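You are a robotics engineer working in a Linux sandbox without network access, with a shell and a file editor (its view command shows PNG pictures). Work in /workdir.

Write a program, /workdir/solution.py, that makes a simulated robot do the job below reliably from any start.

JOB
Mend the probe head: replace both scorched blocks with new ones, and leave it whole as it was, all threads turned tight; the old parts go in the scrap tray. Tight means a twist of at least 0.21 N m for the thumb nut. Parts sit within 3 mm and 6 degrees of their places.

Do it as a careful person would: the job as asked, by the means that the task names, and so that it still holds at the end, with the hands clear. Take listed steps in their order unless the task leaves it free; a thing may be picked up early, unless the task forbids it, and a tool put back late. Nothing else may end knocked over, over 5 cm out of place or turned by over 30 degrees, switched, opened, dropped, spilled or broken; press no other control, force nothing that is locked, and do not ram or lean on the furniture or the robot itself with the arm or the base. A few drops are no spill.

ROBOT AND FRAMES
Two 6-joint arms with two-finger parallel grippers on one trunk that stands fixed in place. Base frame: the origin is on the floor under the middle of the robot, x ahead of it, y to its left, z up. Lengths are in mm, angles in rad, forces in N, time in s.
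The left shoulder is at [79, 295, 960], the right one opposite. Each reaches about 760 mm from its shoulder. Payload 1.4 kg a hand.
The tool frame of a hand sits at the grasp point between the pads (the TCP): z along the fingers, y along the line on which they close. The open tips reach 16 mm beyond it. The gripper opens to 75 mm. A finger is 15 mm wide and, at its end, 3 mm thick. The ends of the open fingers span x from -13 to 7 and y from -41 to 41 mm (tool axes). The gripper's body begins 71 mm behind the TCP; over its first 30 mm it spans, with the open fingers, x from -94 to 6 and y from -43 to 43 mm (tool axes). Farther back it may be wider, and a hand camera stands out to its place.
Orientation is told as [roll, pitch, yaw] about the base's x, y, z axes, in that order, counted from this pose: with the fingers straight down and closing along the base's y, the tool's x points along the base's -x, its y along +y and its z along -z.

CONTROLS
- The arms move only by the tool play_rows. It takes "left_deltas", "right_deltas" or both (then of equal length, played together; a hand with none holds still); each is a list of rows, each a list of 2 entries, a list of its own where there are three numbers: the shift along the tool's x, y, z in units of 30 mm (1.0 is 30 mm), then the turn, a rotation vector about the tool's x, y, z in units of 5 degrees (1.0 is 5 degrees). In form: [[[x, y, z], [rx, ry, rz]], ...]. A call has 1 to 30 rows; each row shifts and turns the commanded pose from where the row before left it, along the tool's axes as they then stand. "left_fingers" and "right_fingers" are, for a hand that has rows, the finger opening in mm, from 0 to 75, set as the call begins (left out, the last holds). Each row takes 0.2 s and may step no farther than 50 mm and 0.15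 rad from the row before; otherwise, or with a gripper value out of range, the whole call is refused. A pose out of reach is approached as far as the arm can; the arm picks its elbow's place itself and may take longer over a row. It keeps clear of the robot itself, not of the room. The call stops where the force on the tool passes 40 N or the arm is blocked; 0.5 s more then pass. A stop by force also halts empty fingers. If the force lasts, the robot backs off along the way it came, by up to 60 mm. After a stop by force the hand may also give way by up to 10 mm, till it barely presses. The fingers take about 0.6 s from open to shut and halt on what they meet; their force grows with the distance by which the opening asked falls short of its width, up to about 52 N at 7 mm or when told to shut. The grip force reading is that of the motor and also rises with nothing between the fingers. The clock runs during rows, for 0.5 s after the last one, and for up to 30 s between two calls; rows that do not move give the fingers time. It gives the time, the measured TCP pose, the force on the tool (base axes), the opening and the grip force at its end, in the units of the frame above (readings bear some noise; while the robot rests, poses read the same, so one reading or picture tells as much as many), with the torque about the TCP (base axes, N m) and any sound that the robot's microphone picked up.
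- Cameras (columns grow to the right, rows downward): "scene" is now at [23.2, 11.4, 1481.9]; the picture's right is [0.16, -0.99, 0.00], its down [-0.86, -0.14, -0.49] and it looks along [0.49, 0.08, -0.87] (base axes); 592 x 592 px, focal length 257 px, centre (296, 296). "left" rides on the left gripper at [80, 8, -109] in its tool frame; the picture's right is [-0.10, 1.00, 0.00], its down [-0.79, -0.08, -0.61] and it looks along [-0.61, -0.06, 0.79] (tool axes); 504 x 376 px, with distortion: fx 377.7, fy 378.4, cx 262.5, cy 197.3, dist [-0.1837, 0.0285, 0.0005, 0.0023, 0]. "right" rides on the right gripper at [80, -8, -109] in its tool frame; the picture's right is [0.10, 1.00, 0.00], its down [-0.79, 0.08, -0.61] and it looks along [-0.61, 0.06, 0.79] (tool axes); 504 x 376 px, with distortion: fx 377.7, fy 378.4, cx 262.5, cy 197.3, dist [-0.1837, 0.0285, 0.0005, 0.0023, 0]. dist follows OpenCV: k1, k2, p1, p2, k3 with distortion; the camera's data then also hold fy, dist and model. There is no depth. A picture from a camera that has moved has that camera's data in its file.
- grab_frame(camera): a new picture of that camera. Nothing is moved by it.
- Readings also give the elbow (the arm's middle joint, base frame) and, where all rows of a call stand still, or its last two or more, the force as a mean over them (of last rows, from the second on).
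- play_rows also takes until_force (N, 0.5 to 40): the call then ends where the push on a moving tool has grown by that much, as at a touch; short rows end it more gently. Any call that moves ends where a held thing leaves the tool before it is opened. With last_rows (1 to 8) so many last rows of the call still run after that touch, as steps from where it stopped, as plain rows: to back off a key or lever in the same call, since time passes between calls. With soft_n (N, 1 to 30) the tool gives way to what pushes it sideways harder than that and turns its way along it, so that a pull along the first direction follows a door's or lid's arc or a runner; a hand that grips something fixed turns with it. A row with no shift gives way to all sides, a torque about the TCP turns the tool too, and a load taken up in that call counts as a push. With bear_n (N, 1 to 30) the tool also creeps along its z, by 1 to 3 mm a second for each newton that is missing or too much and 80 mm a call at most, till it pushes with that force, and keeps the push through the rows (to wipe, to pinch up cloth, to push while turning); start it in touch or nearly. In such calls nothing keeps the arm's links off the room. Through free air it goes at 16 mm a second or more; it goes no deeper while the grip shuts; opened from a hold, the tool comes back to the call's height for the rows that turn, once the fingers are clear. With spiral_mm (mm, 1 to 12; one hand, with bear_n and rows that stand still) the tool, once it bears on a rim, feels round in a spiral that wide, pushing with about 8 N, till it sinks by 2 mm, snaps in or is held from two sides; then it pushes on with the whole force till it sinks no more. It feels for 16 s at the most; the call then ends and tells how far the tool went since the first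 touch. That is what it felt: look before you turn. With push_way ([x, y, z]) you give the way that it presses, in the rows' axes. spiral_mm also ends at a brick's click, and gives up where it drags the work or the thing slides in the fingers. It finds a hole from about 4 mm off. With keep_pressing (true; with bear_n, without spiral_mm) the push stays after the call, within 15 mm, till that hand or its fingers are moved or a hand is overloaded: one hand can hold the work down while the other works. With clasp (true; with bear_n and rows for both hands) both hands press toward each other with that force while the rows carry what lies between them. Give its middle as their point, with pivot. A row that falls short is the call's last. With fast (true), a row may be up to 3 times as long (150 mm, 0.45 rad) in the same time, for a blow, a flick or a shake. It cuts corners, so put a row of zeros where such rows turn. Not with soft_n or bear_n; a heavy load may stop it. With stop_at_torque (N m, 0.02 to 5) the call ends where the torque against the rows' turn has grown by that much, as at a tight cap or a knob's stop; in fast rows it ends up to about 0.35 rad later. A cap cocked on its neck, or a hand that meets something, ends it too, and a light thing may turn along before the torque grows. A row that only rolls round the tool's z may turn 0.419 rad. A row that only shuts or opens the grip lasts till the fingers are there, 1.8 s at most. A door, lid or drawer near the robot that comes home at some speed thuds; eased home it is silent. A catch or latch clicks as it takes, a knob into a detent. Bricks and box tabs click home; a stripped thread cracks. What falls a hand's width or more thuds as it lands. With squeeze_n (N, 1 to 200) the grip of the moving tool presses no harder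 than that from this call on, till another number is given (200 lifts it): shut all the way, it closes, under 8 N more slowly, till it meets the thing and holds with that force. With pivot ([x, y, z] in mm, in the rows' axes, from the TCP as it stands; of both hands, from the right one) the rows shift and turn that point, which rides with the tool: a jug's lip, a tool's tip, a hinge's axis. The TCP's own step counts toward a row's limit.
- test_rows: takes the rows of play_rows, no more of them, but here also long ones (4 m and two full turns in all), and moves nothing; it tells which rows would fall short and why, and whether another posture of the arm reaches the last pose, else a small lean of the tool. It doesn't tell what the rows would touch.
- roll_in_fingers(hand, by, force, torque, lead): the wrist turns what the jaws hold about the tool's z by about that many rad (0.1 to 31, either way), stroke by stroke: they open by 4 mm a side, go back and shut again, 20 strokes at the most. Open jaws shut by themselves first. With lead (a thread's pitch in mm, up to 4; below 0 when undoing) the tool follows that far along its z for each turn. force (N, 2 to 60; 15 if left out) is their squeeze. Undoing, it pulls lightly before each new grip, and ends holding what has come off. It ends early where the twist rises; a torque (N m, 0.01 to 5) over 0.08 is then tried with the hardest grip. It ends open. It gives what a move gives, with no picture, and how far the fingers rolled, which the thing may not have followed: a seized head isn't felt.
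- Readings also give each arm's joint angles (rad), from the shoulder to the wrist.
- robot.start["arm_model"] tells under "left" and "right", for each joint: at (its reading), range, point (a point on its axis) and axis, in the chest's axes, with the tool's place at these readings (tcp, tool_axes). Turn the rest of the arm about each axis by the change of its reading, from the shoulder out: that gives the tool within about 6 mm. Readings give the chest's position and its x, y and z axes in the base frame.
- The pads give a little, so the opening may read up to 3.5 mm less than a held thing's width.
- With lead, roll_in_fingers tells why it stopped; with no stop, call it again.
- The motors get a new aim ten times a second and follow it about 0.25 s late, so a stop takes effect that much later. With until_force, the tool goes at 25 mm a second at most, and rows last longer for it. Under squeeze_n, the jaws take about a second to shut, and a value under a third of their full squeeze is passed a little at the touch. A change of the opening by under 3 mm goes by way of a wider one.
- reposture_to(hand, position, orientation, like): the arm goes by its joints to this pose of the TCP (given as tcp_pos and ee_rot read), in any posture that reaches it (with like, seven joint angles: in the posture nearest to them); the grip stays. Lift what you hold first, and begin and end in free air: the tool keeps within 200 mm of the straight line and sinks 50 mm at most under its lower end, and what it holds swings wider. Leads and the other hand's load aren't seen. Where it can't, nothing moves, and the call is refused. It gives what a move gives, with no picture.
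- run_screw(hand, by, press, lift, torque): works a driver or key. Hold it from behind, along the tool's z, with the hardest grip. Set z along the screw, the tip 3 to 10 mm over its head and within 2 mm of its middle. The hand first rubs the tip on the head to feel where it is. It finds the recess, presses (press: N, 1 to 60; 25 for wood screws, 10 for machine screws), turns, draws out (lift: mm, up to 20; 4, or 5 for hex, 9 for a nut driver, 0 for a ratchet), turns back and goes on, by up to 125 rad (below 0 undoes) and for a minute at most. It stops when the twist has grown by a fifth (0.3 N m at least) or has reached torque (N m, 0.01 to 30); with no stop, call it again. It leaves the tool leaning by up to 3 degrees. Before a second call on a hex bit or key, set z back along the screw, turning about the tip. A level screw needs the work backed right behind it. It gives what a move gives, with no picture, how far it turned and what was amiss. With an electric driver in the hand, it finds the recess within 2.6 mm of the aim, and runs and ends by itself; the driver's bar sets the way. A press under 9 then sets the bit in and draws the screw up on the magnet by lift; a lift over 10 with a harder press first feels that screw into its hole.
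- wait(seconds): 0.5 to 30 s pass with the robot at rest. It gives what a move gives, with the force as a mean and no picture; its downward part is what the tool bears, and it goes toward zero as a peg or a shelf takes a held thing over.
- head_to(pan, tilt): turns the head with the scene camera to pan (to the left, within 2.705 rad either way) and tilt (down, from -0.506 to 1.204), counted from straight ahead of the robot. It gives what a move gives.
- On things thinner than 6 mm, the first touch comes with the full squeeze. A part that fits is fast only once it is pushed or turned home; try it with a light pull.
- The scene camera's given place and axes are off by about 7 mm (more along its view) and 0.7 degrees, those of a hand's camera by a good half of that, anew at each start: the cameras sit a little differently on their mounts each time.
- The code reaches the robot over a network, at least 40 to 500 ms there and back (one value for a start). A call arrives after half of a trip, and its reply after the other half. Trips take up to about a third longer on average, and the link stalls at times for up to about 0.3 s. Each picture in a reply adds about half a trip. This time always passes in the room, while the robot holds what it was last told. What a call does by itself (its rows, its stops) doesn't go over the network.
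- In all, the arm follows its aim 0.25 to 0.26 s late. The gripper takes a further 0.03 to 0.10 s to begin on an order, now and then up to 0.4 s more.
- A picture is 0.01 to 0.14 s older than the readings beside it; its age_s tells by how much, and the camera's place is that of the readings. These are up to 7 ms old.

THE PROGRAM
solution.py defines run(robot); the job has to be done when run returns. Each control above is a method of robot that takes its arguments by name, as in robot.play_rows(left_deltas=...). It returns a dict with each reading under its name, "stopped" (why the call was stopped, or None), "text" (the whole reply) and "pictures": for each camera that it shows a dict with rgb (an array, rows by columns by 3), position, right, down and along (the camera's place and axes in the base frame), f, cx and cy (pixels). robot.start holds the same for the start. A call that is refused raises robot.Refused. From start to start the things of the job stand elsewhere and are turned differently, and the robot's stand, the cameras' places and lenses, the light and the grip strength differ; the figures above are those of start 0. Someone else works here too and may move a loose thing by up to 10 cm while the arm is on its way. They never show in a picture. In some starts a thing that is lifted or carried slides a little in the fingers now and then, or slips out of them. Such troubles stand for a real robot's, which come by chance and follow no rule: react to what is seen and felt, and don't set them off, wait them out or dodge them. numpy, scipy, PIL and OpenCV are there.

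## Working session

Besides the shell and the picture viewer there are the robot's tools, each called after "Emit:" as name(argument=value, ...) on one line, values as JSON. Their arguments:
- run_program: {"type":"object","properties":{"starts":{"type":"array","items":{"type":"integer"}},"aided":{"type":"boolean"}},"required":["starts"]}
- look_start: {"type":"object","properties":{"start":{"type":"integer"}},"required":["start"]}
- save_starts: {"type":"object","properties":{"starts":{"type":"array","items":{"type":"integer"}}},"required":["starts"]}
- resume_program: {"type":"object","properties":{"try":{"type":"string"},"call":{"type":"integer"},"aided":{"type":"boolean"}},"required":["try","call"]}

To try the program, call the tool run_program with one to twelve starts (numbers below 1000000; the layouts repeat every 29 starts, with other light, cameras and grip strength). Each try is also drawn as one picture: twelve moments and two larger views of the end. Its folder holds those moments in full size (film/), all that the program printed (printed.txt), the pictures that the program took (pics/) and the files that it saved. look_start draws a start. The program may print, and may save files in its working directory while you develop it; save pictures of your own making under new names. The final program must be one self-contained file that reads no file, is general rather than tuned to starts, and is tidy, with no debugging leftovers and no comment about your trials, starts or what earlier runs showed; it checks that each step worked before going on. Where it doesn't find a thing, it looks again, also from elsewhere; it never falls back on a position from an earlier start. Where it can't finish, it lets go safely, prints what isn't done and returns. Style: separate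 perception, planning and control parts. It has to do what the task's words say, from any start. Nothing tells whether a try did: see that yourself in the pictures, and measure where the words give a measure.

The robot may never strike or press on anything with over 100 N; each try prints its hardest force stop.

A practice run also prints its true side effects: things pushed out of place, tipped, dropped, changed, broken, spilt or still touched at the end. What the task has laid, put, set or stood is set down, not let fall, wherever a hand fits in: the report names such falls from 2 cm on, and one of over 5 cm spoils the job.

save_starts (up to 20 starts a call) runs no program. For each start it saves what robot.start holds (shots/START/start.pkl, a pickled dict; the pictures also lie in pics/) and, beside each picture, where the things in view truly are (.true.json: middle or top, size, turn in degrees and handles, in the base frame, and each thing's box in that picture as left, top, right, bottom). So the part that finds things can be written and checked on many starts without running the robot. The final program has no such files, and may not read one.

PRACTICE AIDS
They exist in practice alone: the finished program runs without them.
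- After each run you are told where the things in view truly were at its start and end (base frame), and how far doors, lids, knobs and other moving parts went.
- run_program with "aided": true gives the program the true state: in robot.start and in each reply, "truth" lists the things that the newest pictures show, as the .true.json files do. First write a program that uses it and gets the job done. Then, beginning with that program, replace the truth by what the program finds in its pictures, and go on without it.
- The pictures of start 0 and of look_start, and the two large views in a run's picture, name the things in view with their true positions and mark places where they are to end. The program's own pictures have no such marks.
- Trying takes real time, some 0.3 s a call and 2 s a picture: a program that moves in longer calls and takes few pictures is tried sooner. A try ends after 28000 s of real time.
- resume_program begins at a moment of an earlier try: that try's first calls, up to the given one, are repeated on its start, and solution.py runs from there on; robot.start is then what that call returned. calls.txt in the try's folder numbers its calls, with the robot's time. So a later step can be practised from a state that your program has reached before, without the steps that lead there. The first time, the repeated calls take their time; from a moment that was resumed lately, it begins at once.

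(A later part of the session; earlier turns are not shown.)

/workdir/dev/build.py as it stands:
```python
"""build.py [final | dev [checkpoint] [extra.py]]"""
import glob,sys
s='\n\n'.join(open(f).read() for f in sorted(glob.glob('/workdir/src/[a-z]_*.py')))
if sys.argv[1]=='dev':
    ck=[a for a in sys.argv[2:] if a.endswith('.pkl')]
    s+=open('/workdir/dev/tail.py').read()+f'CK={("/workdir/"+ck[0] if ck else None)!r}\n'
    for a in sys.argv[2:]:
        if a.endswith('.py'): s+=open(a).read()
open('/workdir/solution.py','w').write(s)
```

```bash
cd /workdir && cat src/h_arm.py src/k_nuts.py src/l_job.py
```

```text
# =============================================================================
# Control, part 1: moving one arm and keeping track of where its hand truly is
# =============================================================================

ROW_SHIFT, ROW_TURN, ROWS_PER_CALL = 30.0, 5 * DEG, 30


class Trouble(Exception):
    """A step did not work out."""


class NoWay(Trouble):
    """No free way to a pose was found, and nothing has moved."""


class Link:
    """The robot, with its newest readings."""

    def __init__(self, robot):
        self.robot, self.readings = robot, robot.start
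        self.balances = {camera: Picture(data).balance for camera, data in robot.start["pictures"].items()}

    def call(self, name, **arguments):
        try:
            reply = getattr(self.robot, name)(**arguments)
        except self.robot.Refused as refusal:
            raise Trouble(f"{name} was refused: {refusal}") from refusal
        if "left_tcp_pos" in reply:
            self.readings = reply
        return reply

    def picture(self, camera):
        """A picture, taken once the arms have stopped swaying."""
        self.call("wait", seconds=0.6)
        picture = Picture(self.call("grab_frame", camera=camera)["pictures"][camera], self.balances[camera])
        self.balances[camera] = picture.balance
        return picture


class Arm:
    """One arm. Poses are true ones in the base frame, unless they are called read or commanded.

    Its load has a pose in the tool's frame as it was gripped, the grasp, and one as it was last seen, the hold.
    """

    def __init__(self, link, side):
        self.link, self.side = link, side
        start = link.robot.start
        chest = pose(start["chest position"], Rotation.from_matrix(np.transpose(start["chest axes"])).as_matrix())
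        self.model = ArmModel(side, Linkage(start["arm_model"][side], chest))
        self.command = self.read()
        self.tool_in_camera = inverse(Picture(start["pictures"][side]).given_pose) @ self.read()
        self.parked, self.calibrated = False, False
        self.load, self.grasp, self.hold, self.width = None, None, None, 0.0

    def reading(self, name):
        return np.array(self.link.readings[f"{self.side}_{name}"], float)

    def opening(self):
        return float(self.reading("gripper_width"))

    def push(self):
        """How hard the hand presses down."""
        return float(self.reading("ft_force")[2])

    def read(self):
        axes = Rotation.from_euler("xyz", self.reading("ee_rot")).as_matrix() @ FINGERS_DOWN
        return pose(self.reading("tcp_pos"), axes)

    def joints(self):
        return self.model.linkage.solve(self.read())[0]

    def where(self):
        return corrected(self.read(), self.model.error(self.joints(), self.read()))

    def camera(self):
        return self.where() @ inverse(self.tool_in_camera)

    def picture(self):
        """A picture with the fingers masked. Until the arm is calibrated, they show where the camera sits."""
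        picture = self.link.picture(self.side)
        if not self.calibrated:
            fit = find_tool(picture, self.side, self.opening(), self.tool_in_camera)
            self.tool_in_camera = fit.place if fit.support > 0.5 else self.tool_in_camera
        hide_fingers(picture, self.side, self.opening(), self.tool_in_camera)
        return picture

    def locate(self, picture, shape, place, hint=None):
        """The hand's true pose from a picture of a shape whose place is known, and how sure that is; or None."""
        axes, guess = self.camera()[:3, :3].T, inverse(self.camera()) @ place
        best = None
        for widening in (1.5, 4.0):
            root = self.model.doubt(self.joints()) * widening
            shifts, turns = axes @ root[:3], axes @ root[3:]
            twists = np.vstack([shifts + np.cross(self.tool_in_camera[:3, 3], turns.T).T, turns])
            fits = [fit_shape(picture, shape, guess, twists)]
            if fits[0].support < 0.62 or np.abs(turns).max() > DEG:
                fits.append(fit_shape(picture, shape, guess, twists, search_shape(picture, shape, guess, twists)))
            if hint is not None:
                fits.append(fit_shape(picture, shape, guess, twists, inverse(self.camera()) @ hint))
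            fit = max(fits, key=lambda each: each.support)
            if fit.support > (0.45 if best is None else best[0] + 0.05) and fit.count > 25:
                scale = np.linalg.inv(root)
                best = (fit.support, place @ inverse(fit.place) @ self.tool_in_camera,
                        scale.T @ (fit.information - np.eye(6)) @ scale)
            if fit.support > 0.55 or fit.count < 10 or not self.calibrated:
                break
        return best and best[1:]

    def learn(self, tool, information):
        self.model.learn(self.joints(), self.read(), difference(tool, self.read()), information)

    def learn_height(self, change):
        self.learn(shifted(self.where(), UP * change), np.diag([0, 0, 0.5, 0, 0, 0]))

    def height(self):
        return self.where()[2, 3]

    def lag(self):
        """How far the command is ahead of the hand: a shift and a turn."""
        return difference(self.command, self.read())

    def anchor(self):
        """In free air the command lies about the reading: draws the reckoned command toward that, fully if far off."""
        creep, limits = np.r_[[0.4] * 3, [0.08 * DEG] * 3], np.r_[[5.0] * 3, [1.4 * DEG] * 3]
        lag = self.lag() * (np.abs(self.lag()) < 1.7 * limits)
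        self.command = corrected(self.read(), np.clip(lag - np.clip(0.25 * lag, -creep, creep), -limits, limits))

    def play(self, commands, fingers=None, **options):
        """Runs the commanded pose through the given ones. Gives the reason if that ended early, else None."""
        self.parked = False
        for first in range(0, len(commands), ROWS_PER_CALL):
            rows, reached = [], self.command
            for command in commands[first:first + ROWS_PER_CALL]:
                step = inverse(reached) @ command
                rows.append([(step[:3, 3] / ROW_SHIFT).tolist(), (turn_vector(step) / ROW_TURN).tolist()])
                reached = command
            arguments = {f"{self.side}_deltas": rows, **options}
            if fingers is not None:
                arguments[f"{self.side}_fingers"] = float(min(fingers, FULL_OPENING))
            reply = self.link.call("play_rows", **arguments)
            self.command = reached
            if "robot's body" in reply["text"]:
                self.model.mount_margin += 6
            if reply["stopped"] or "out of reach" in reply["text"]:
                self.command = self.read()
                return reply["stopped"] or "the pose is out of reach"
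        return None

    def glide(self, commands, step=36.0, angle=0.14, pause=0, **options):
        """Runs smoothly through commanded poses, after some rows of rest for the fingers."""
        way = np.concatenate([self.command[None], straight(self.command, commands[0], 10), commands[1:]])
        return self.play([self.command] * pause + list(paced(self.model.linkage, way, step, angle)), **options)

    def follow(self, way, **options):
        return self.glide(self.model.aim(np.array(way))[0], **options)

    def move(self, target, step=24.0, **options):
        return self.follow([target], step=step, **options)

    def nudge(self, change, step=16.0, **options):
        """Moves the commanded pose by a shift and a turn, whatever the hand is doing."""
        return self.glide(corrected(self.command, np.r_[change, 0, 0, 0][:6])[None], step, **options)

    def settle(self, target, across, height, angle, tries=2):
        """Leads the command on until the hand, which trails it, is this near the target. Only for free air."""
        for _ in range(tries):
            miss = difference(target, self.where())
            off = np.repeat([np.linalg.norm(miss[:2]) > across, abs(miss[2]) > height, np.linalg.norm(miss[3:]) > angle],
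                            [2, 1, 3])
            if not off.any() or self.nudge(0.7 * miss * off) or np.abs(self.lag()[:3]).max() > 9:
                break

    def set_fingers(self, opening):
        return self.play([self.command], fingers=opening)

    def holds(self):
        return self.load is not None and self.opening() > 0.55 * self.width

    def load_place(self):
        return self.where() @ self.hold

    def load_up(self, part, width):
        """Notes that the fingers have shut on a part: it is in their middle, and square unless they stand wider."""
        hold = inverse(self.where()) @ part.place
        hold[1, 3] -= apply(hold, part.form.middle)[1]
        self.load, self.width = part, max(width, self.opening())
        self.grasp = self.hold = squared(hold) if self.opening() < width + 2.5 else hold
        part.state, part.secure = "held", False

    def unload(self, state, place=None):
        """Notes that the hand is rid of its load, and gives that part."""
        part, self.load = self.load, None
        part.state, part.place = state, self.load_place() if place is None else place
        return part
# =============================================================================
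# Control, part 4: the thumb nuts
# =============================================================================

STROKE_GRIP, LEAD, NUT_PLAY = 20.0, PITCH / (2 * math.pi), 2.6
SEATING_TORQUE, WANTED_TORQUE, LEAST_TORQUE = 0.15, 0.38, 0.29


class Fitter(Handler):
    """Turns the thumb nuts, stroke by stroke about their studs."""

    def ready_strokes(self, nut):
        strokes = plan_strokes(self.models, self.scene, nut)
        if strokes is None:
            raise Trouble(f"no hand can turn the {nut.name}")
        arm = self.arms[strokes.side]
        self.calibrate(arm)
        return arm, plan_strokes([arm.model], self.scene, nut) or strokes

    def swing(self, arm, strokes, bottom, start, end, fingers, offset=np.eye(4), **options):
        """Sets the fingers, then turns the hand about a nut from one yaw to another. Shut, they follow the thread."""
        turns = np.linspace(0, end - start, 2 + int(abs(end - start) / (3 * DEG)))[1:]
        rises = turns * LEAD * (fingers != STROKE_OPENING)
        way = strokes.tool(bottom + np.outer(rises, UP), start + turns) @ offset
        return arm.follow(way, angle=0.36, pause=1, fingers=fingers, fast=True, **options)

    def stroke(self, arm, strokes, nut, start, end, **options):
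        """Grips the nut and turns it. Tells whether the torque ended that."""
        stop = self.swing(arm, strokes, nut.place[:3, 3], start, end, STROKE_GRIP, **options)
        if arm.opening() < 24:
            raise Trouble(f"the fingers have lost the {nut.name}")
        self.check(arm, stop if stop and "torque" not in stop else None)
        self.set_rise(nut, nut.place[2, 3] - nut.seat[2, 3] + LEAD * (strokes.yaw(arm.where()) - start))
        return bool(stop)

    def swing_back(self, arm, strokes, nut, end):
        self.check(arm, self.swing(arm, strokes, nut.place[:3, 3], strokes.yaw(arm.where()), end, STROKE_OPENING))
        arm.anchor()

    @staticmethod
    def set_rise(nut, rise):
        nut.place = shifted(nut.seat, UP * np.clip(rise, 0, THREAD_TOP + 0.5 - NUT_SEAT))

    def see_nut(self, arm, nut):
        """Looks how far above its seat the nut is. Its reckoned height stands unless that is clearly another."""
        reckoned = nut.place[2, 3] - nut.seat[2, 3]
        rise = nut_rise(self.look(arm, nut), nut.seat, reckoned)
        if rise is not None and abs(rise - reckoned) > 1.6:
            self.set_rise(nut, rise)
        return rise

    def straddle(self, arm, strokes, nut, yaws):
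        """Looks at the nut from each of the yaws, and goes down round it at the last."""
        seen = False
        for yaw in yaws:
            self.travel(arm, standoff(strokes.tool(nut.place[:3, 3], yaw), 24), STROKE_OPENING)
            seen |= self.see_nut(arm, nut) is not None
        if not seen:
            nut.state = "lost"
            raise Trouble(f"the {nut.name} is not on its stud")
        tool = strokes.tool(nut.place[:3, 3], yaws[-1])
        self.check(arm, arm.move(shifted(tool, UP * 14), 16))
        arm.settle(shifted(tool, UP * 14), 2.0, 4.0, 1.5 * DEG)
        self.check(arm, arm.nudge(UP * (tool[2, 3] - arm.height()), 9, until_force=14))

    def comes_up(self, arm):
        """Pulls lightly at the gripped nut. If it holds, the pull is taken back."""
        start, command = arm.height(), arm.command
        for pull, least in ((5.5 - min(0.0, arm.lag()[2] + 1), 1.3), (6.5, 5.5)):
            stop = arm.nudge(UP * pull, 8, until_force=20)
            self.check(arm, None if "force" in (stop or "") else stop)
            if stop or arm.height() - start < least:
                arm.glide(command[None], 8)
                return False
        return True

    def unscrew(self, nut):
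        """Turns a nut off its stud and stands it on the bench."""
        arm, strokes = self.ready_strokes(nut)
        low, high = strokes.low, strokes.high
        self.straddle(arm, strokes, nut, (high, (low + high) / 2, low))
        nut.secure = False
        for count in range(1, math.ceil(13 * 2 * math.pi / (high - low))):
            self.stroke(arm, strokes, nut, low, high)
            if nut.place[2, 3] > self.scene.head[2, 3] + THREAD_TOP - 1.3 * PITCH:
                hold = inverse(arm.where()) @ nut.place
                if self.comes_up(arm):
                    nut.place = arm.where() @ hold
                    arm.load_up(nut, nut.form.size[0])
                    self.check(arm, arm.set_fingers(0))
                    return self.set_aside(arm)
            self.swing_back(arm, strokes, nut, low)
            if count % 4 == 0:
                self.see_nut(arm, nut)
        raise Trouble(f"the {nut.name} does not come off")

    def screw_on(self, nut):
        """Puts a nut on its stud unless it is there already, runs it down and turns it tight."""
        arm, strokes = self.ready_strokes(nut)
        if nut.state == "fitted":
            self.straddle(arm, strokes, nut, (strokes.low, strokes.high))
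        else:
            self.put_on(arm, strokes, nut)
        self.run_down(arm, strokes, nut)
        self.tighten(arm, strokes, nut)

    def put_on(self, arm, strokes, nut):
        """Sets the nut on its stud and turns it by a stroke, until a light pull shows that the thread has caught."""
        top = THREAD_TOP - NUT_SEAT
        start, seats = nut.seat[:3, 3] + UP * top, planar(nut.seat[:3, 3], np.arange(0, 360, 15) * DEG)
        self.fetch(nut, lambda: (seats, np.zeros(len(seats))), [arm.model], [strokes.tilt])
        for _ in range(5):
            first = strokes.tool(start, strokes.high)
            seat = upright(start, yaw_of(first @ arm.hold))
            self.align(arm, seat)
            if not self.feel_in(arm, seat):
                self.lift_off(arm, seat)
                continue
            pressed = np.r_[start[:2], arm.load_place()[2, 3] - 2.5]
            offset = inverse(first) @ seat @ inverse(arm.hold)
            self.check(arm, self.swing(arm, strokes, pressed, strokes.high, strokes.low, None, offset))
            if not self.comes_up(arm):
                arm.unload("fitted")
                self.set_rise(nut, top - LEAD * (strokes.high - strokes.low))
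                return self.swing_back(arm, strokes, nut, strokes.high)
        raise Trouble(f"the {nut.name} does not catch its thread")

    def run_down(self, arm, strokes, nut):
        """Turns the nut until it meets the plate. One that runs hard before that is taken off again."""
        stops = 0
        for count in range(1, math.ceil(13 * 2 * math.pi / (strokes.high - strokes.low))):
            stopped = self.stroke(arm, strokes, nut, strokes.high, strokes.low, stop_at_torque=SEATING_TORQUE)
            stops = stops + 1 if stopped else 0
            self.swing_back(arm, strokes, nut, strokes.high)
            if stopped or count % 4 == 1:
                rise = self.see_nut(arm, nut)
                if stopped and (nut.place[2, 3] - nut.seat[2, 3] if rise is None else rise) < NUT_PLAY:
                    return self.set_rise(nut, 0)
            if stops == 4:
                self.unscrew(nut)
                break
        raise Trouble(f"the {nut.name} does not come down on the plate")

    def tighten(self, arm, strokes, nut):
        """Turns on in small steps until the twist, beyond what the open hand reads, is well over the one asked."""
        stud, twist = nut.seat[:3, 3], 0.0
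        for attempt in range(6):
            yaw = strokes.high - (10 + 7 * attempt) * DEG
            self.swing_back(arm, strokes, nut, strokes.high)
            self.swing_back(arm, strokes, nut, yaw)
            idle = arm.reading("torque")[2]
            arm.set_fingers(0)
            for step in np.arange(1, 13) * 3 * DEG:
                self.check(arm, arm.move(strokes.tool(stud, yaw - step)))
                twist = max(twist, arm.reading("torque")[2] - idle)
                if twist > WANTED_TORQUE:
                    break
            arm.set_fingers(STROKE_OPENING)
            if twist > (LEAST_TORQUE if attempt else WANTED_TORQUE):
                break
        self.check(arm, arm.nudge(UP * 26, 12))
        rise = self.see_nut(arm, nut)
        nut.secure = twist > LEAST_TORQUE and rise is not None and rise < NUT_PLAY
        if not nut.secure:
            raise Trouble(f"the {nut.name} is not down and tight")
# =============================================================================
# The job
# =============================================================================

# A step is given up once it has been taken this often; a failure counts twice.
TRIES_PER_STEP = 10


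class Job(Fitter):
    """Works out from the state of the parts which step comes next, and takes it."""

    def __init__(self, robot):
        super().__init__(robot)
        self.plate, self.blocks_known = None, False

    def take_stock(self):
        self.survey()
        scene = self.scene

        def fitted(name, kind, x, height):
            scene.parts.append(Part(name, kind, scene.seat(x, height), scene.seat(x, height)))
            return scene.parts[-1]

        for end, x in zip(("left", "right"), STUD_X):
            fitted(f"{end} thumb nut", "nut", x, NUT_SEAT)
        for number, x in enumerate(SOCKET_X, 1):
            fitted(f"block from socket {number}", "new", x, BLOCK_SEAT).secure = False
        self.plate = fitted("guard plate", "plate", 0, PLATE_SEAT)
        grip = best_hop(self.models, scene, self.plate, scene.bench_spots(self.plate))
        if grip:
            scene.kept_free = Shape().add(Shape().box(PLATE_SIZE[0] + 20, PLATE_SIZE[1] + 50, 0, 10), grip.target)

    def remove_plate(self):
        self.scene.kept_free = Shape()
        self.move_aside(self.plate)

    def sort_blocks(self):
        """Tells the scorched blocks in the open head from the sound ones."""
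        scene, kinds = self.scene, {}
        blocks = scene.those("new", "fitted")
        for _, view in self.views_of(scene.head[:3, 3] + UP * 30, 210, 4):
            for block in blocks if view.fixed else ():
                kinds[block] = kind_of_block(view, block.seat, scene.obstacles(block)) or kinds.get(block)
            if Counter(kinds.values()) == {"old": 2, "new": len(blocks) - 2}:
                for block in blocks:
                    block.kind, block.secure = kinds[block], True
                self.blocks_known = True
                return
        raise Trouble("the two scorched blocks can't be told from the others")

    def find_spares(self):
        scene = self.scene
        for _, view in self.views_round(scene.trays.get("green", scene.head)[:3, 3]):
            self.see_tray("green", view)
            for fit in self.unknown_parts("new", view):
                if scene.tray_at(fit.place[:3, 3]) == "green" or fit.support > 0.6:
                    number = len(scene.those("new")) - 1
                    scene.parts.append(Part(f"spare block {number}", "new", fit.place))
            if len(scene.those("new", "loose")) >= len(scene.empty_sockets()):
                return
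        raise Trouble("not enough spare blocks are to be found")

    def fit_spare(self, spare):
        self.fit(spare, [seat @ upright([0, 0, 0], yaw) for seat in self.scene.empty_sockets() for yaw in (0, math.pi)])

    def put_plate_back(self):
        """Makes sure that a sound block sits in each socket, and puts the plate over them."""
        scene = self.scene
        unseen = scene.those("new", "fitted")
        for _, view in self.views_of(scene.head[:3, 3] + UP * 30, 210, 4):
            unseen = [block for block in unseen if kind_of_block(view, block.seat, scene.obstacles(block)) != "new"]
            if not unseen:
                return self.fit(self.plate, [self.plate.seat])
        for block in unseen:
            block.state, block.secure = "lost", False
        raise Trouble(f"the {unseen[0].name} is not in its socket")

    def is_mended(self):
        return self.blocks_known and len(self.scene.those("new", "fitted")) == len(SOCKET_X)

    def steps(self):
        """The steps that can be taken now, by name, the most pressing first."""
        if self.plate is None:
            yield "find the probe head and the trays", self.take_stock
            return
        scene, plate = self.scene, self.plate
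        for arm in self.arms.values():
            if arm.load:
                yield f"set the {arm.load.name} down", partial(self.set_aside, arm)
                yield f"lay the {arm.load.name} down", partial(self.lay_down, arm)
                return
        for colour in sorted(TRAYS.keys() - scene.trays.keys()):
            yield f"find the {colour} tray", partial(self.search_tray, colour)
        for part in scene.parts:
            if part.state == "lost":
                yield f"find the {part.name}", partial(self.search, part)
            elif part.state == "loose" and part.kind != "old" and not part.stands_free():
                yield f"stand the {part.name} on the bench", partial(self.move_aside, part)
        for block in scene.those("old", "fitted", "loose") if "red" in scene.trays else ():
            yield f"scrap the {block.name}", partial(self.scrap, block)
        if self.is_mended():
            if plate.state == "loose":
                yield "put the guard plate back", self.put_plate_back
            for nut in scene.those("nut", "fitted", "loose"):
                if plate.state == "fitted" and not nut.secure:
                    yield f"screw the {nut.name} on tight", partial(self.screw_on, nut)
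        elif plate.state == "fitted":
            for nut in scene.those("nut", "fitted"):
                yield f"unscrew the {nut.name}", partial(self.unscrew, nut)
            if not scene.those("nut", "fitted"):
                yield "take the guard plate off", self.remove_plate
        elif not self.blocks_known:
            yield "find the scorched blocks", self.sort_blocks
        elif scene.empty_sockets():
            if len(scene.those("new", "loose", "lost")) < len(scene.empty_sockets()):
                yield "find the spare blocks", self.find_spares
            for spare in sorted(scene.those("new", "loose"), key=lambda part: np.linalg.norm(part.place[:2, 3])):
                yield f"fit the {spare.name}", partial(self.fit_spare, spare)

    def not_done(self):
        if self.plate is None:
            return ["the whole job"]
        scene = self.scene
        checks = {"the scorched blocks replaced": self.is_mended(),
                  "the old blocks in the scrap tray": len(scene.those("old", "scrapped")) == 2,
                  "the guard plate in its seat": self.plate.state == "fitted"}
        checks.update({f"the {nut.name} tight": nut.secure for nut in scene.those("nut")})
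        return [name for name, done in checks.items() if not done]

    def attempt(self, name, action):
        """Takes a step, and gets the hands clear if it goes wrong. Tells whether it worked."""
        try:
            action()
            return True
        except Trouble as trouble:
            print(f"Could not {name}: {trouble}.")
        for arm in self.arms.values():
            if self.plate and not arm.parked:
                try:
                    self.come_clear(arm)
                except Trouble as trouble:
                    print(f"Could not get the {arm.side} hand clear: {trouble}.")
        return False

    def lay_down(self, arm):
        """The last resort for a load with no free spot: lowers it where it is until it rests, and lets go."""
        self.sink(arm, SETTING_PUSH, arm.height() - BENCH_Z)
        self.let_go(arm, "lost", None)

    def work(self):
        taken = Counter()
        while True:
            name, action = next(((name, action) for name, action in self.steps() if taken[name] < TRIES_PER_STEP),
                                (None, None))
            if name is None:
                break
            taken[name] += 1 if self.attempt(name, action) else 2
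        for arm in self.arms.values():
            if self.plate:
                self.attempt(f"park the {arm.side} arm", partial(self.park, arm))
        missing = self.not_done()
        print("Not done: " + "; ".join(missing) + "." if missing else "The probe head is mended.")


def run(robot):
    Job(robot).work()
```

```bash
cd /workdir && cat src/i_looking.py src/j_handling.py
```

```text
# =============================================================================
# Control, part 2: going places and looking
# =============================================================================


class Looker:
    """The two arms and the head camera, with what they have found out about the bench."""

    def __init__(self, robot):
        self.link = Link(robot)
        self.arms = {side: Arm(self.link, side) for side in ("left", "right")}
        self.models = [arm.model for arm in self.arms.values()]
        self.scene = None

    def draw_in(self, arm, swing=PARK_SWING):
        """Parks an arm before anything is known: straight back toward its shoulder, then round."""
        outward = arm.where()[:2, 3] - arm.model.linkage.shoulder[:2]
        now = math.atan2(outward[1], outward[0]) * math.copysign(1, arm.model.linkage.shoulder[1])
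        back, parked = park_pose(arm.model, now), park_pose(arm.model, swing)
        way = np.concatenate([sweep(arm.model, arm.where(), back), sweep(arm.model, back, parked)])
        self.check(arm, arm.follow(way))
        arm.parked = swing == PARK_SWING

    def park(self, arm):
        if not arm.parked:
            self.go(arm, park_pose(arm.model))
            arm.parked = True

    def travel(self, arm, goal, fingers=None):
        for other in self.arms.values():
            if other is not arm:
                self.park(other)
        self.go(arm, goal, fingers)

    def go(self, arm, goal, fingers=None):
        arm.anchor()
        space = Space(arm.model, self.scene, max(arm.opening(), fingers or 0), arm.load, arm.hold)
        way = space.route(arm.where(), goal)
        if way is None:
            way = space.route_by(arm.where(), park_pose(arm.model), goal)
        if way is None:
            raise NoWay(f"there is no free way for the {arm.side} hand")
        self.check(arm, arm.follow(way, step=26 if arm.load else 36, fingers=fingers))

    def check(self, arm, stop=None):
        """Raises trouble if the load is gone or the last move was stopped."""
        if arm.load and not arm.holds():
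            raise Trouble(f"the {arm.unload('lost').name} slipped out of the fingers")
        if stop:
            raise Trouble(f"the {arm.side} hand was stopped: {stop}")

    def overview(self, pan, tilt=1.0):
        """A view of the head camera, with the robot's own mount masked."""
        self.link.call("head_to", pan=float(pan), tilt=float(tilt))
        picture = self.link.picture("scene")
        return View(picture, picture.given_pose).mask(MOUNT_SCREEN, 0)

    def survey(self):
        """Finds the head, the trays, the leaflet and the bare bench, with the arms in two places if need be."""
        unread = []
        for swing, pan in ((PARK_SWING, 0.0), (-45 * DEG, 0.0), (-45 * DEG, -0.7), (-45 * DEG, 0.7),
                           (PARK_SWING, -0.7), (PARK_SWING, 0.7)):
            for arm in self.arms.values():
                self.draw_in(arm, swing)
            unread.append(self.overview(pan))
            head = None if self.scene else find_head(unread[-1])
            if head is not None:
                self.scene = Scene(head)
            while self.scene and unread:
                self.read_overview(unread.pop())
            if self.scene and len(self.scene.trays) == 2 and self.scene.leaflet is not None:
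                break
        for arm in self.arms.values():
            if not arm.parked:
                self.draw_in(arm)
        if self.scene is None:
            raise Trouble("the probe head is not to be seen")

    def read_overview(self, view):
        scene = self.scene
        scene.bench.add(view)
        for colour in sorted(TRAYS.keys() - scene.trays.keys()):
            fit = find_tray(view, colour, scene.head[:3, 3])
            if fit:
                scene.trays[colour] = on_bench(fit.place)
        if scene.leaflet is None:
            scene.leaflet = find_leaflet(view, scene.head)

    def look(self, arm, without=None):
        """A view of the camera of a hand in free air. Where it shows the head, the hand learns its true pose by it."""
        picture, scene = arm.picture(), self.scene
        self.check(arm)
        shape = scene.landmark(without)
        if arm.load:
            shape.add(arm.load.form.shape, inverse(scene.head) @ arm.load_place(), only_hiding=True)
        hint = None if arm.calibrated else find_head(View(picture, arm.camera()))
        found = arm.locate(picture, shape, scene.head, hint)
        arm.anchor()
        if found:
            arm.learn(*found)
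        tool = found[0] if found else arm.where()
        return View(picture, tool @ inverse(arm.tool_in_camera), tool, bool(found)).mask(MOUNT_SCREEN, 3)

    def effort(self, side, tools):
        """A small cost for the way that a hand has to go."""
        arm = self.arms[side]
        joints = arm.model.linkage.solve(tools)[0]
        return 0.25 * np.abs(joints - arm.joints()).max(axis=-1) + 0.3 * arm.parked

    def view_pose(self, models, point, distance, unlike):
        """The best arm and pose from which to see a point, turned away from some earlier poses."""
        choices = []
        for model in models:
            tools, costs = viewpoints(model, self.scene, point, distance)
            for other in unlike:
                costs = costs + np.maximum(1.6 - np.linalg.norm(tools[:, :3, :3] - other[:3, :3], axis=(1, 2)), 0) * 2
            costs = costs + self.effort(model.side, tools)
            choices.append((costs.min(), model.side, tools[costs.argmin()]))
        cost, side, tool = min(choices, key=lambda choice: choice[0])
        if not np.isfinite(cost):
            raise NoWay("no hand can get a view of that place")
        return self.arms[side], tool

    def calibrate(self, arm):
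        """Lets a hand find itself by two pictures of the head, before it first goes near anything."""
        seen, fixes = [], 0
        while not arm.calibrated:
            if len(seen) == 5:
                raise Trouble(f"the {arm.side} camera does not find the head")
            point = self.scene.head[:3, 3] + UP * 30
            seen.append(self.view_pose([arm.model], point, 230 if fixes else 290, seen)[1])
            self.travel(arm, seen[-1], FULL_OPENING)
            fixes += self.look(arm).fixed
            arm.calibrated = fixes == 2

    def views_of(self, point, distance, count=3, without=None):
        """Goes and looks at a point from one side after another. Gives each view with its arm."""
        seen = []
        for _ in range(count):
            try:
                arm = self.view_pose(self.models, point, distance, seen)[0]
                self.calibrate(arm)
                seen.append(self.view_pose([arm.model], point, distance, seen)[1])
                self.travel(arm, seen[-1], FULL_OPENING)
            except NoWay:
                continue
            yield arm, self.look(arm, without)

    def views_round(self, point, without=None, radius=120):
        """Views of a point, and then of the places round it."""
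        middle = np.r_[point[:2], BENCH_Z + 15]
        yield from self.views_of(middle, 260, 2, without)
        for offset in circle(radius, sides=6):
            yield from self.views_of(middle + np.r_[offset, 0], 280, 1, without)

    def see_tray(self, colour, view):
        """Renews a tray's pose from a view. Tells whether the view shows it."""
        place = self.scene.trays.get(colour)
        fit = None if place is None else fit_tray(view, colour, place)
        if fit is None or fit.support < 0.75:
            moved = find_tray(view, colour, self.scene.head[:3, 3])
            fit = moved if fit is None or (moved and moved.support > fit.support + 0.1) else fit
        if fit:
            self.scene.move_tray(colour, fit.place)
        return bool(fit)

    def search_tray(self, colour):
        """Looks for a tray round the place where it last was, or else round the head."""
        scene = self.scene
        views = self.views_round(scene.trays.get(colour, scene.head)[:3, 3], None, 120 if colour in scene.trays else 240)
        if not any(self.see_tray(colour, view) for _, view in views):
            raise Trouble(f"the {colour} tray is not to be found")

    def unknown_parts(self, kind, view, without=None, tipped=False):
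        """Fits of the parts of a kind that a view shows, apart from those known to be there."""
        scene = self.scene
        known = [part.place[:2, 3] for part in scene.those(kind, "fitted", "loose", "scrapped") if part is not without]
        return [fit for fit in find_resting(view, FORMS[kind], scene.floor_at, scene.obstacles(without), tipped)
                if all(np.linalg.norm(fit.place[:2, 3] - point) > 15 for point in known)]

    def stray(self, part, view):
        """The fit of a part like this one that a view shows in any pose, nearest to its last place; or None."""
        return min(self.unknown_parts(part.kind, view, part, tipped=True), default=None,
                   key=lambda fit: np.linalg.norm(fit.place[:2, 3] - part.place[:2, 3]))

    def see_part(self, arm, part, view):
        """Renews the pose of a loose part, also if it has been moved. Tells whether it is seen."""
        scene = self.scene
        if scene.tray_at(part.place[:3, 3]):
            self.see_tray(scene.tray_at(part.place[:3, 3]), view)
        fit = fit_near(view, part.form, part.place, scene.obstacles(part)) or self.stray(part, view)
        if fit:
            scene.lay(part, fit.place)
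            arm.learn_height(float(np.clip(-fit.rise, -6, 6)))
        return bool(fit)

    def rise_over(self, seat, part, view):
        """How far above a seat a view shows a part, or None if it isn't there."""
        if not view.fixed:
            return None
        if part.kind == "nut":
            return nut_rise(view, seat, THREAD_TOP - NUT_SEAT)
        return seat_rise(view, part.form, seat, self.scene.obstacles(part))

    def sighting(self, part, view):
        """The pose in which a view shows a lost part, or None."""
        for colour in TRAYS:
            self.see_tray(colour, view)
        for seat in self.scene.open_seats(part):
            rise = self.rise_over(seat, part, view)
            if rise is not None:
                return shifted(seat, UP * max(rise, 0))
        fit = self.stray(part, view) or fit_near(view, part.form, self.scene.standing(part.place),
                                                 self.scene.obstacles(part))
        return fit and fit.place

    def search(self, part):
        """Looks for a part round the place where it last was, until two views agree on how it lies."""
        for _, view in self.views_round(part.place[:3, 3]):
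            sightings = [self.sighting(part, view)]
            if sightings[0] is None:
                continue
            for _, closer in self.views_of(apply(sightings[0], part.form.middle), 190):
                place = self.sighting(part, closer)
                if place is None:
                    continue
                if any(part.form.alike(place, earlier) for earlier in sightings):
                    return self.scene.found(part, place)
                sightings.append(place)
        raise Trouble(f"the {part.name} is not to be found")
# =============================================================================
# Control, part 3: handling the parts
# Targets are given as functions that tell poses and their costs, since each look may change them.
# =============================================================================

FITTING_TILTS = TILTS[np.abs(TILTS) < 30 * DEG]
LIGHT_TOUCH, SETTING_PUSH, SEATING_PUSH, STUCK_PULL = 3.5, 6.5, 10.0, 14.0


class Handler(Looker):
    """Picks parts up, puts them down, and fits them to the head."""

    def pick(self, part, targets, models=None, **limits):
        """Takes a part with a grip that suits one of the targets. Gives the arm, or None if there is no such grip."""
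        looked = []

        def is_in_view(grip):
            return bool(looked) and looked[-1].side == grip.side and near_each_other(looked[-1].tool, grip.tool)

        def effort(grip):
            return self.effort(grip.side, grip.tool) + (0 if is_in_view(grip) else 0.8 * len(looked))

        for _ in range(7):
            grip = best_hop(models or self.models, self.scene, part, targets(), effort, **limits)
            if grip is None:
                return None
            arm = self.arms[grip.side]
            if not arm.calibrated:
                self.calibrate(arm)
            elif is_in_view(grip):
                self.take(arm, part, grip)
                return arm
            else:
                self.travel(arm, standoff(grip.tool, 36), grip.opening)
                self.make_sure_of(arm, part)
                looked.append(grip)
        raise Trouble(f"no grip on the {part.name} could be settled on")

    def make_sure_of(self, arm, part):
        view = self.look(arm, part)
        if part.state == "fitted":
            if not view.fixed:
                raise Trouble("the camera does not find the head under the hand")
        elif not self.see_part(arm, part, view):
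            part.state = "lost"
            raise Trouble(f"the {part.name} is no longer where it was")

    def take(self, arm, part, grip):
        """From just above a part: goes down round it, grips it and lifts it clear."""
        depth = apply(part.place, part.form.corners)[:, 2].max() - apply(grip.tool, TIP_CORNERS)[:, 2].min()
        above = shifted(grip.tool, UP * (depth + 2))
        self.check(arm, arm.move(above, fingers=grip.opening))
        arm.settle(above, 1.4, 3.0, 1.0 * DEG)
        for _ in range(2):
            stop = arm.nudge(UP * (grip.tool[2, 3] - arm.height() - 0.5), 9, until_force=14)
            if stop or arm.height() < grip.tool[2, 3] + 4 or arm.push() > LIGHT_TOUCH:
                break
        if stop or arm.height() > grip.tool[2, 3] + 4:
            raise Trouble(f"the fingers met something on their way down to the {part.name}")
        arm.settle(grip.tool, 1.8, 0.9, 1.3 * DEG)
        arm.set_fingers(0)
        if not grip.width - 4.5 < arm.opening() < grip.width + (12 if grip.stretched else 2.5):
            found = arm.opening()
            arm.set_fingers(grip.opening)
            raise Trouble(f"the fingers closed to {found:.0f} mm, which is not the {part.name}")
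        height = 24 if part.state == "fitted" else 18
        part.place = grip.tool @ grip.hold
        arm.load_up(part, grip.width)
        self.check(arm, arm.nudge(UP * height, 8))
        if arm.push() < -STUCK_PULL:
            raise Trouble(f"the {part.name} does not come up")

    def fetch(self, part, targets, models=None, tilts=FITTING_TILTS):
        """Takes a part with a grip that suits one of the targets, by way of the bench if need be."""
        for _ in range(3):
            arm = self.pick(part, targets, models, straight_only=True, tilts=tilts)
            if arm:
                return arm
            spots = partial(relay_spots, models or self.models, self.scene, part, targets(), tilts)
            arm = self.pick(part, spots)
            if arm is None:
                break
            self.set_aside(arm, spots)
        raise Trouble(f"no hand can take the {part.name} to its place")

    def look_with_load(self, arm):
        """A view that also renews how the held part sits in the fingers."""
        view = self.look(arm)
        hold, slid = fit_held(view, arm.load.form, arm.grasp)
        if hold is not None:
            arm.hold, arm.grasp = hold, hold if slid else arm.grasp
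        return view

    def target_for(self, arm, places, costs):
        """The best of the poses for a hand's load, or None."""
        return best_target(arm.model, self.scene, arm.load, arm.grasp, arm.width, (places, costs), leeway=True)[0]

    def sink(self, arm, force, drop=0.0, beyond=16.0):
        """Lowers the hand by most of a drop, and on in short steps until it presses with a force."""
        lowest = arm.height() - drop - beyond
        if drop > 4.5:
            arm.nudge(UP * (3 - drop), 8, until_force=14)
        for _ in range(round(beyond)):
            self.check(arm)
            if arm.push() >= force or arm.height() < lowest or arm.nudge(-UP * (2.0 if arm.push() < 3 else 1.3)):
                break
        self.check(arm)

    def let_go(self, arm, state, place):
        """Eases off what the hand presses on, opens the fingers and rises."""
        arm.unload(state, place)
        arm.nudge(UP * np.clip(arm.push() / 4, 0.5, 3))
        arm.set_fingers(arm.opening() + 9)
        self.check(arm, arm.nudge(UP * 30, 12))

    def put_down(self, arm, targets, hover, confirm):
        """Sets the held part down on the best of the targets. From a look at it, confirm gives its pose or None."""
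        part, barred = arm.load, []
        for _ in range(8):
            places, costs = targets()
            fresh = np.ones(len(places), bool)
            for other in barred:
                fresh &= np.linalg.norm(places[:, :3, 3] - other[:3, 3], axis=1) > 20
            place = self.target_for(arm, places[fresh], costs[fresh])
            if place is None:
                break
            try:
                self.travel(arm, shifted(place, UP * hover) @ inverse(arm.hold))
            except NoWay:
                barred.append(place)
                continue
            place = confirm(self.look_with_load(arm), place)
            if place is not None and self.target_for(arm, place[None], np.zeros(1)) is not None:
                tool = place @ inverse(arm.hold)
                self.check(arm, arm.move(shifted(tool, UP * 7), 12))
                self.sink(arm, SETTING_PUSH, arm.height() - tool[2, 3])
                if arm.height() > tool[2, 3] + 10:
                    barred.append(place)
                    self.check(arm, arm.nudge(UP * hover, 8))
                    continue
                return self.let_go(arm, "loose", shifted(place, difference(arm.load_place(), place)[:3] * [1, 1, 0]))
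        raise Trouble(f"there is no place to set the {part.name} down")

    def set_aside(self, arm, spots=None):
        """Sets the held part down on the bare bench."""
        form, scene = arm.load.form, self.scene

        def confirm(view, place):
            others = Shape().add(form.shape, arm.load_place()).add(scene.obstacles())
            if is_bare(view, apply(on_bench(place), ring(*form.size[:2] + 10, 0, 6)), others):
                return place
            scene.kept_free.add(Shape().box(10, 10, 0, 10), on_bench(place))
            return None

        self.put_down(arm, spots or partial(aside_spots, self.models, scene, arm.load), 18, confirm)

    def move_aside(self, part):
        """Takes a part from where it lies to the bare bench."""
        arm = self.pick(part, partial(aside_spots, self.models, self.scene, part))
        if arm is None:
            raise Trouble(f"no hand can take the {part.name}")
        self.set_aside(arm)

    def scrap(self, block):
        """Sets an old block down in the scrap tray."""
        scene, spots = self.scene, partial(scrap_spots, self.models, self.scene, block)

        def confirm(view, place):
            before = scene.trays["red"]
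            if not self.see_tray("red", view):
                self.set_aside(arm)
                self.search_tray("red")
                raise Trouble("the scrap tray was no longer where it had been")
            moved = scene.trays["red"] @ inverse(before) @ place
            return moved if near_each_other(moved, place, 12) else None

        arm = self.fetch(block, spots, tilts=TILTS)
        self.put_down(arm, spots, TRAY_SIZES["red"][2] + 6, confirm)
        self.make_sure_of(arm, block)

    def align(self, arm, seat):
        """Holds the part just short of entering its seat, by what the camera shows of the part and of the head."""
        form = arm.load.form
        self.travel(arm, shifted(seat, UP * form.hover) @ inverse(arm.hold))
        for _ in range(2):
            if not self.look_with_load(arm).fixed:
                raise Trouble("the camera does not find the head under the hand")
            if lean_of(arm.load_place()) > 9 * DEG:
                raise Trouble(f"the {arm.load.name} sits askew in the fingers")
            tool = shifted(seat, UP * (form.rim + 4)) @ inverse(arm.hold)
            drop = arm.height() - tool[2, 3]
            if drop > 6:
                arm.settle(shifted(tool, UP * drop), 1.5, 4.0, 1.0 * DEG)
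                self.check(arm, arm.nudge(UP * (tool[2, 3] - arm.height()), 10))
            arm.settle(tool, 0.7, 2.5, 0.5 * DEG)

    def circle_round(self, arm, radius=4.0):
        """Leads the command out and back along a spiral, swinging a part that isn't round to and fro."""
        shares = np.linspace(0, 1, 25)[1:]
        angles, sizes = 6 * math.pi * shares, np.minimum(0.4 + 0.75 * shares, 4.2 * (1 - shares))
        changes = np.zeros((len(shares), 6))
        changes[:, 0], changes[:, 1] = radius * sizes * np.cos(angles), radius * sizes * np.sin(angles)
        changes[:, 5] = (0 if arm.load.form.round else 1.2 * DEG) * sizes * np.sin(1.7 * angles)
        self.check(arm, arm.play(corrected(np.tile(arm.command, (len(changes), 1, 1)), changes)))

    def feel_in(self, arm, seat):
        """Lowers the aligned part onto its seat. Where it catches, it is tried again a little to each side."""
        form = arm.load.form
        force = SETTING_PUSH if form.round else SEATING_PUSH

        def rise():
            """How far the part is above its seat, allowing for the hand's give."""
            return arm.load_place()[2, 3] - seat[2, 3] + 0.06 * max(arm.push(), 0)

        self.sink(arm, force, rise() - form.rim, form.rim + 10)
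        for offset in np.vstack([[0, 0], circle(1.7, sides=5)[[0, 2, 4, 1, 3]]]):
            if rise() < min(3.0, 0.55 * form.rim):
                return True
            self.check(arm, arm.nudge(UP * (2 + arm.push() / 3.5)))
            if rise() > form.rim - 1:
                aside = (seat - arm.load_place())[:2, 3] + offset
                arm.settle(shifted(arm.where(), np.r_[aside, 0]), 0.6, 4.0, 1.0 * DEG)
            self.sink(arm, LIGHT_TOUCH, beyond=form.rim + 10)
            if rise() > min(3.0, 0.55 * form.rim):
                self.circle_round(arm)
            self.sink(arm, force, beyond=form.rim + 10)
        return rise() < min(3.0, 0.55 * form.rim)

    def lift_off(self, arm, seat):
        self.check(arm, arm.nudge(UP * (seat[2, 3] + arm.load.form.hover - arm.load_place()[2, 3] - arm.lag()[2]), 8))

    def fit(self, part, seats):
        """Puts a block or the plate on one of the seats."""
        targets = np.array(seats), np.zeros(len(seats))
        arm = self.fetch(part, lambda: targets)
        for _ in range(4):
            seat = self.target_for(arm, *targets)
            if seat is None:
                raise Trouble(f"the {part.name} sits too far askew in the fingers")
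            self.align(arm, seat)
            if self.feel_in(arm, seat):
                part.seat = seat
                self.let_go(arm, "fitted", seat)
                return self.check_seat(arm, part)
            self.lift_off(arm, seat)
        raise Trouble(f"the {part.name} does not go in")

    def check_seat(self, arm, part):
        """Looks at a part that has just been fitted, from elsewhere too if it doesn't seem to be in its seat."""
        further = (view for _, view in self.views_of(part.seat[:3, 3], 200, 2, part))
        rises = (self.rise_over(part.seat, part, view) for view in itertools.chain([self.look(arm, part)], further))
        part.secure = any(rise is not None and rise < SEAT_PLAY for rise in rises)
        if not part.secure:
            part.state = "lost"
            raise Trouble(f"the {part.name} is not in its seat")

    def come_clear(self, arm):
        """After trouble: lets go of what isn't a load, or of a load that is stuck, and rises."""
        if arm.load and not arm.holds():
            arm.unload("lost")
        if not arm.load and arm.opening() > 5 and arm.reading("grasp_force") > 10:
            arm.set_fingers(arm.opening() + 10)
        if Space(arm.model, self.scene, arm.opening(), arm.load, arm.hold).gaps(arm.where()[None], True)[0] < 15:
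            start = arm.height()
            stop = arm.nudge(UP * (25 - arm.lag()[2]), 8, until_force=25)
            if arm.load and ("force" in (stop or "") or arm.push() < -STUCK_PULL):
                self.sink(arm, LIGHT_TOUCH, arm.height() - start)
                self.let_go(arm, "lost", None)
```

```bash
cd /workdir && python dev/build.py dev && cp solution.py v/sol_a.py && cd dev && (SOL=/workdir/v/sol_a.py timeout 500 python mock.py 2 22 2>&1 | tail -30)
```

```text
START 2
The probe head is mended.
END t 741 calls 350 pics 58
   nutA [-94   0  41] T0.42 | nutB [94  0 41] T0.42 | plate [ 0  0 33] | b0 RED | b1 [-19   0   8] | b2 RED | b3 [57  0  8] | spare [19  0  8] | spare [-57   0   8]
cpu 50
START 22
The probe head is mended.
END t 753 calls 365 pics 61
   nutA [-94   0  41] T0.42 | nutB [94  0 41] T0.42 | plate [ 0  0 33] | b0 RED | b1 [-19   0   8] | b2 RED | b3 [57  0  8] | spare [-57   0   8] | spare [19  0  8]
cpu 84
```

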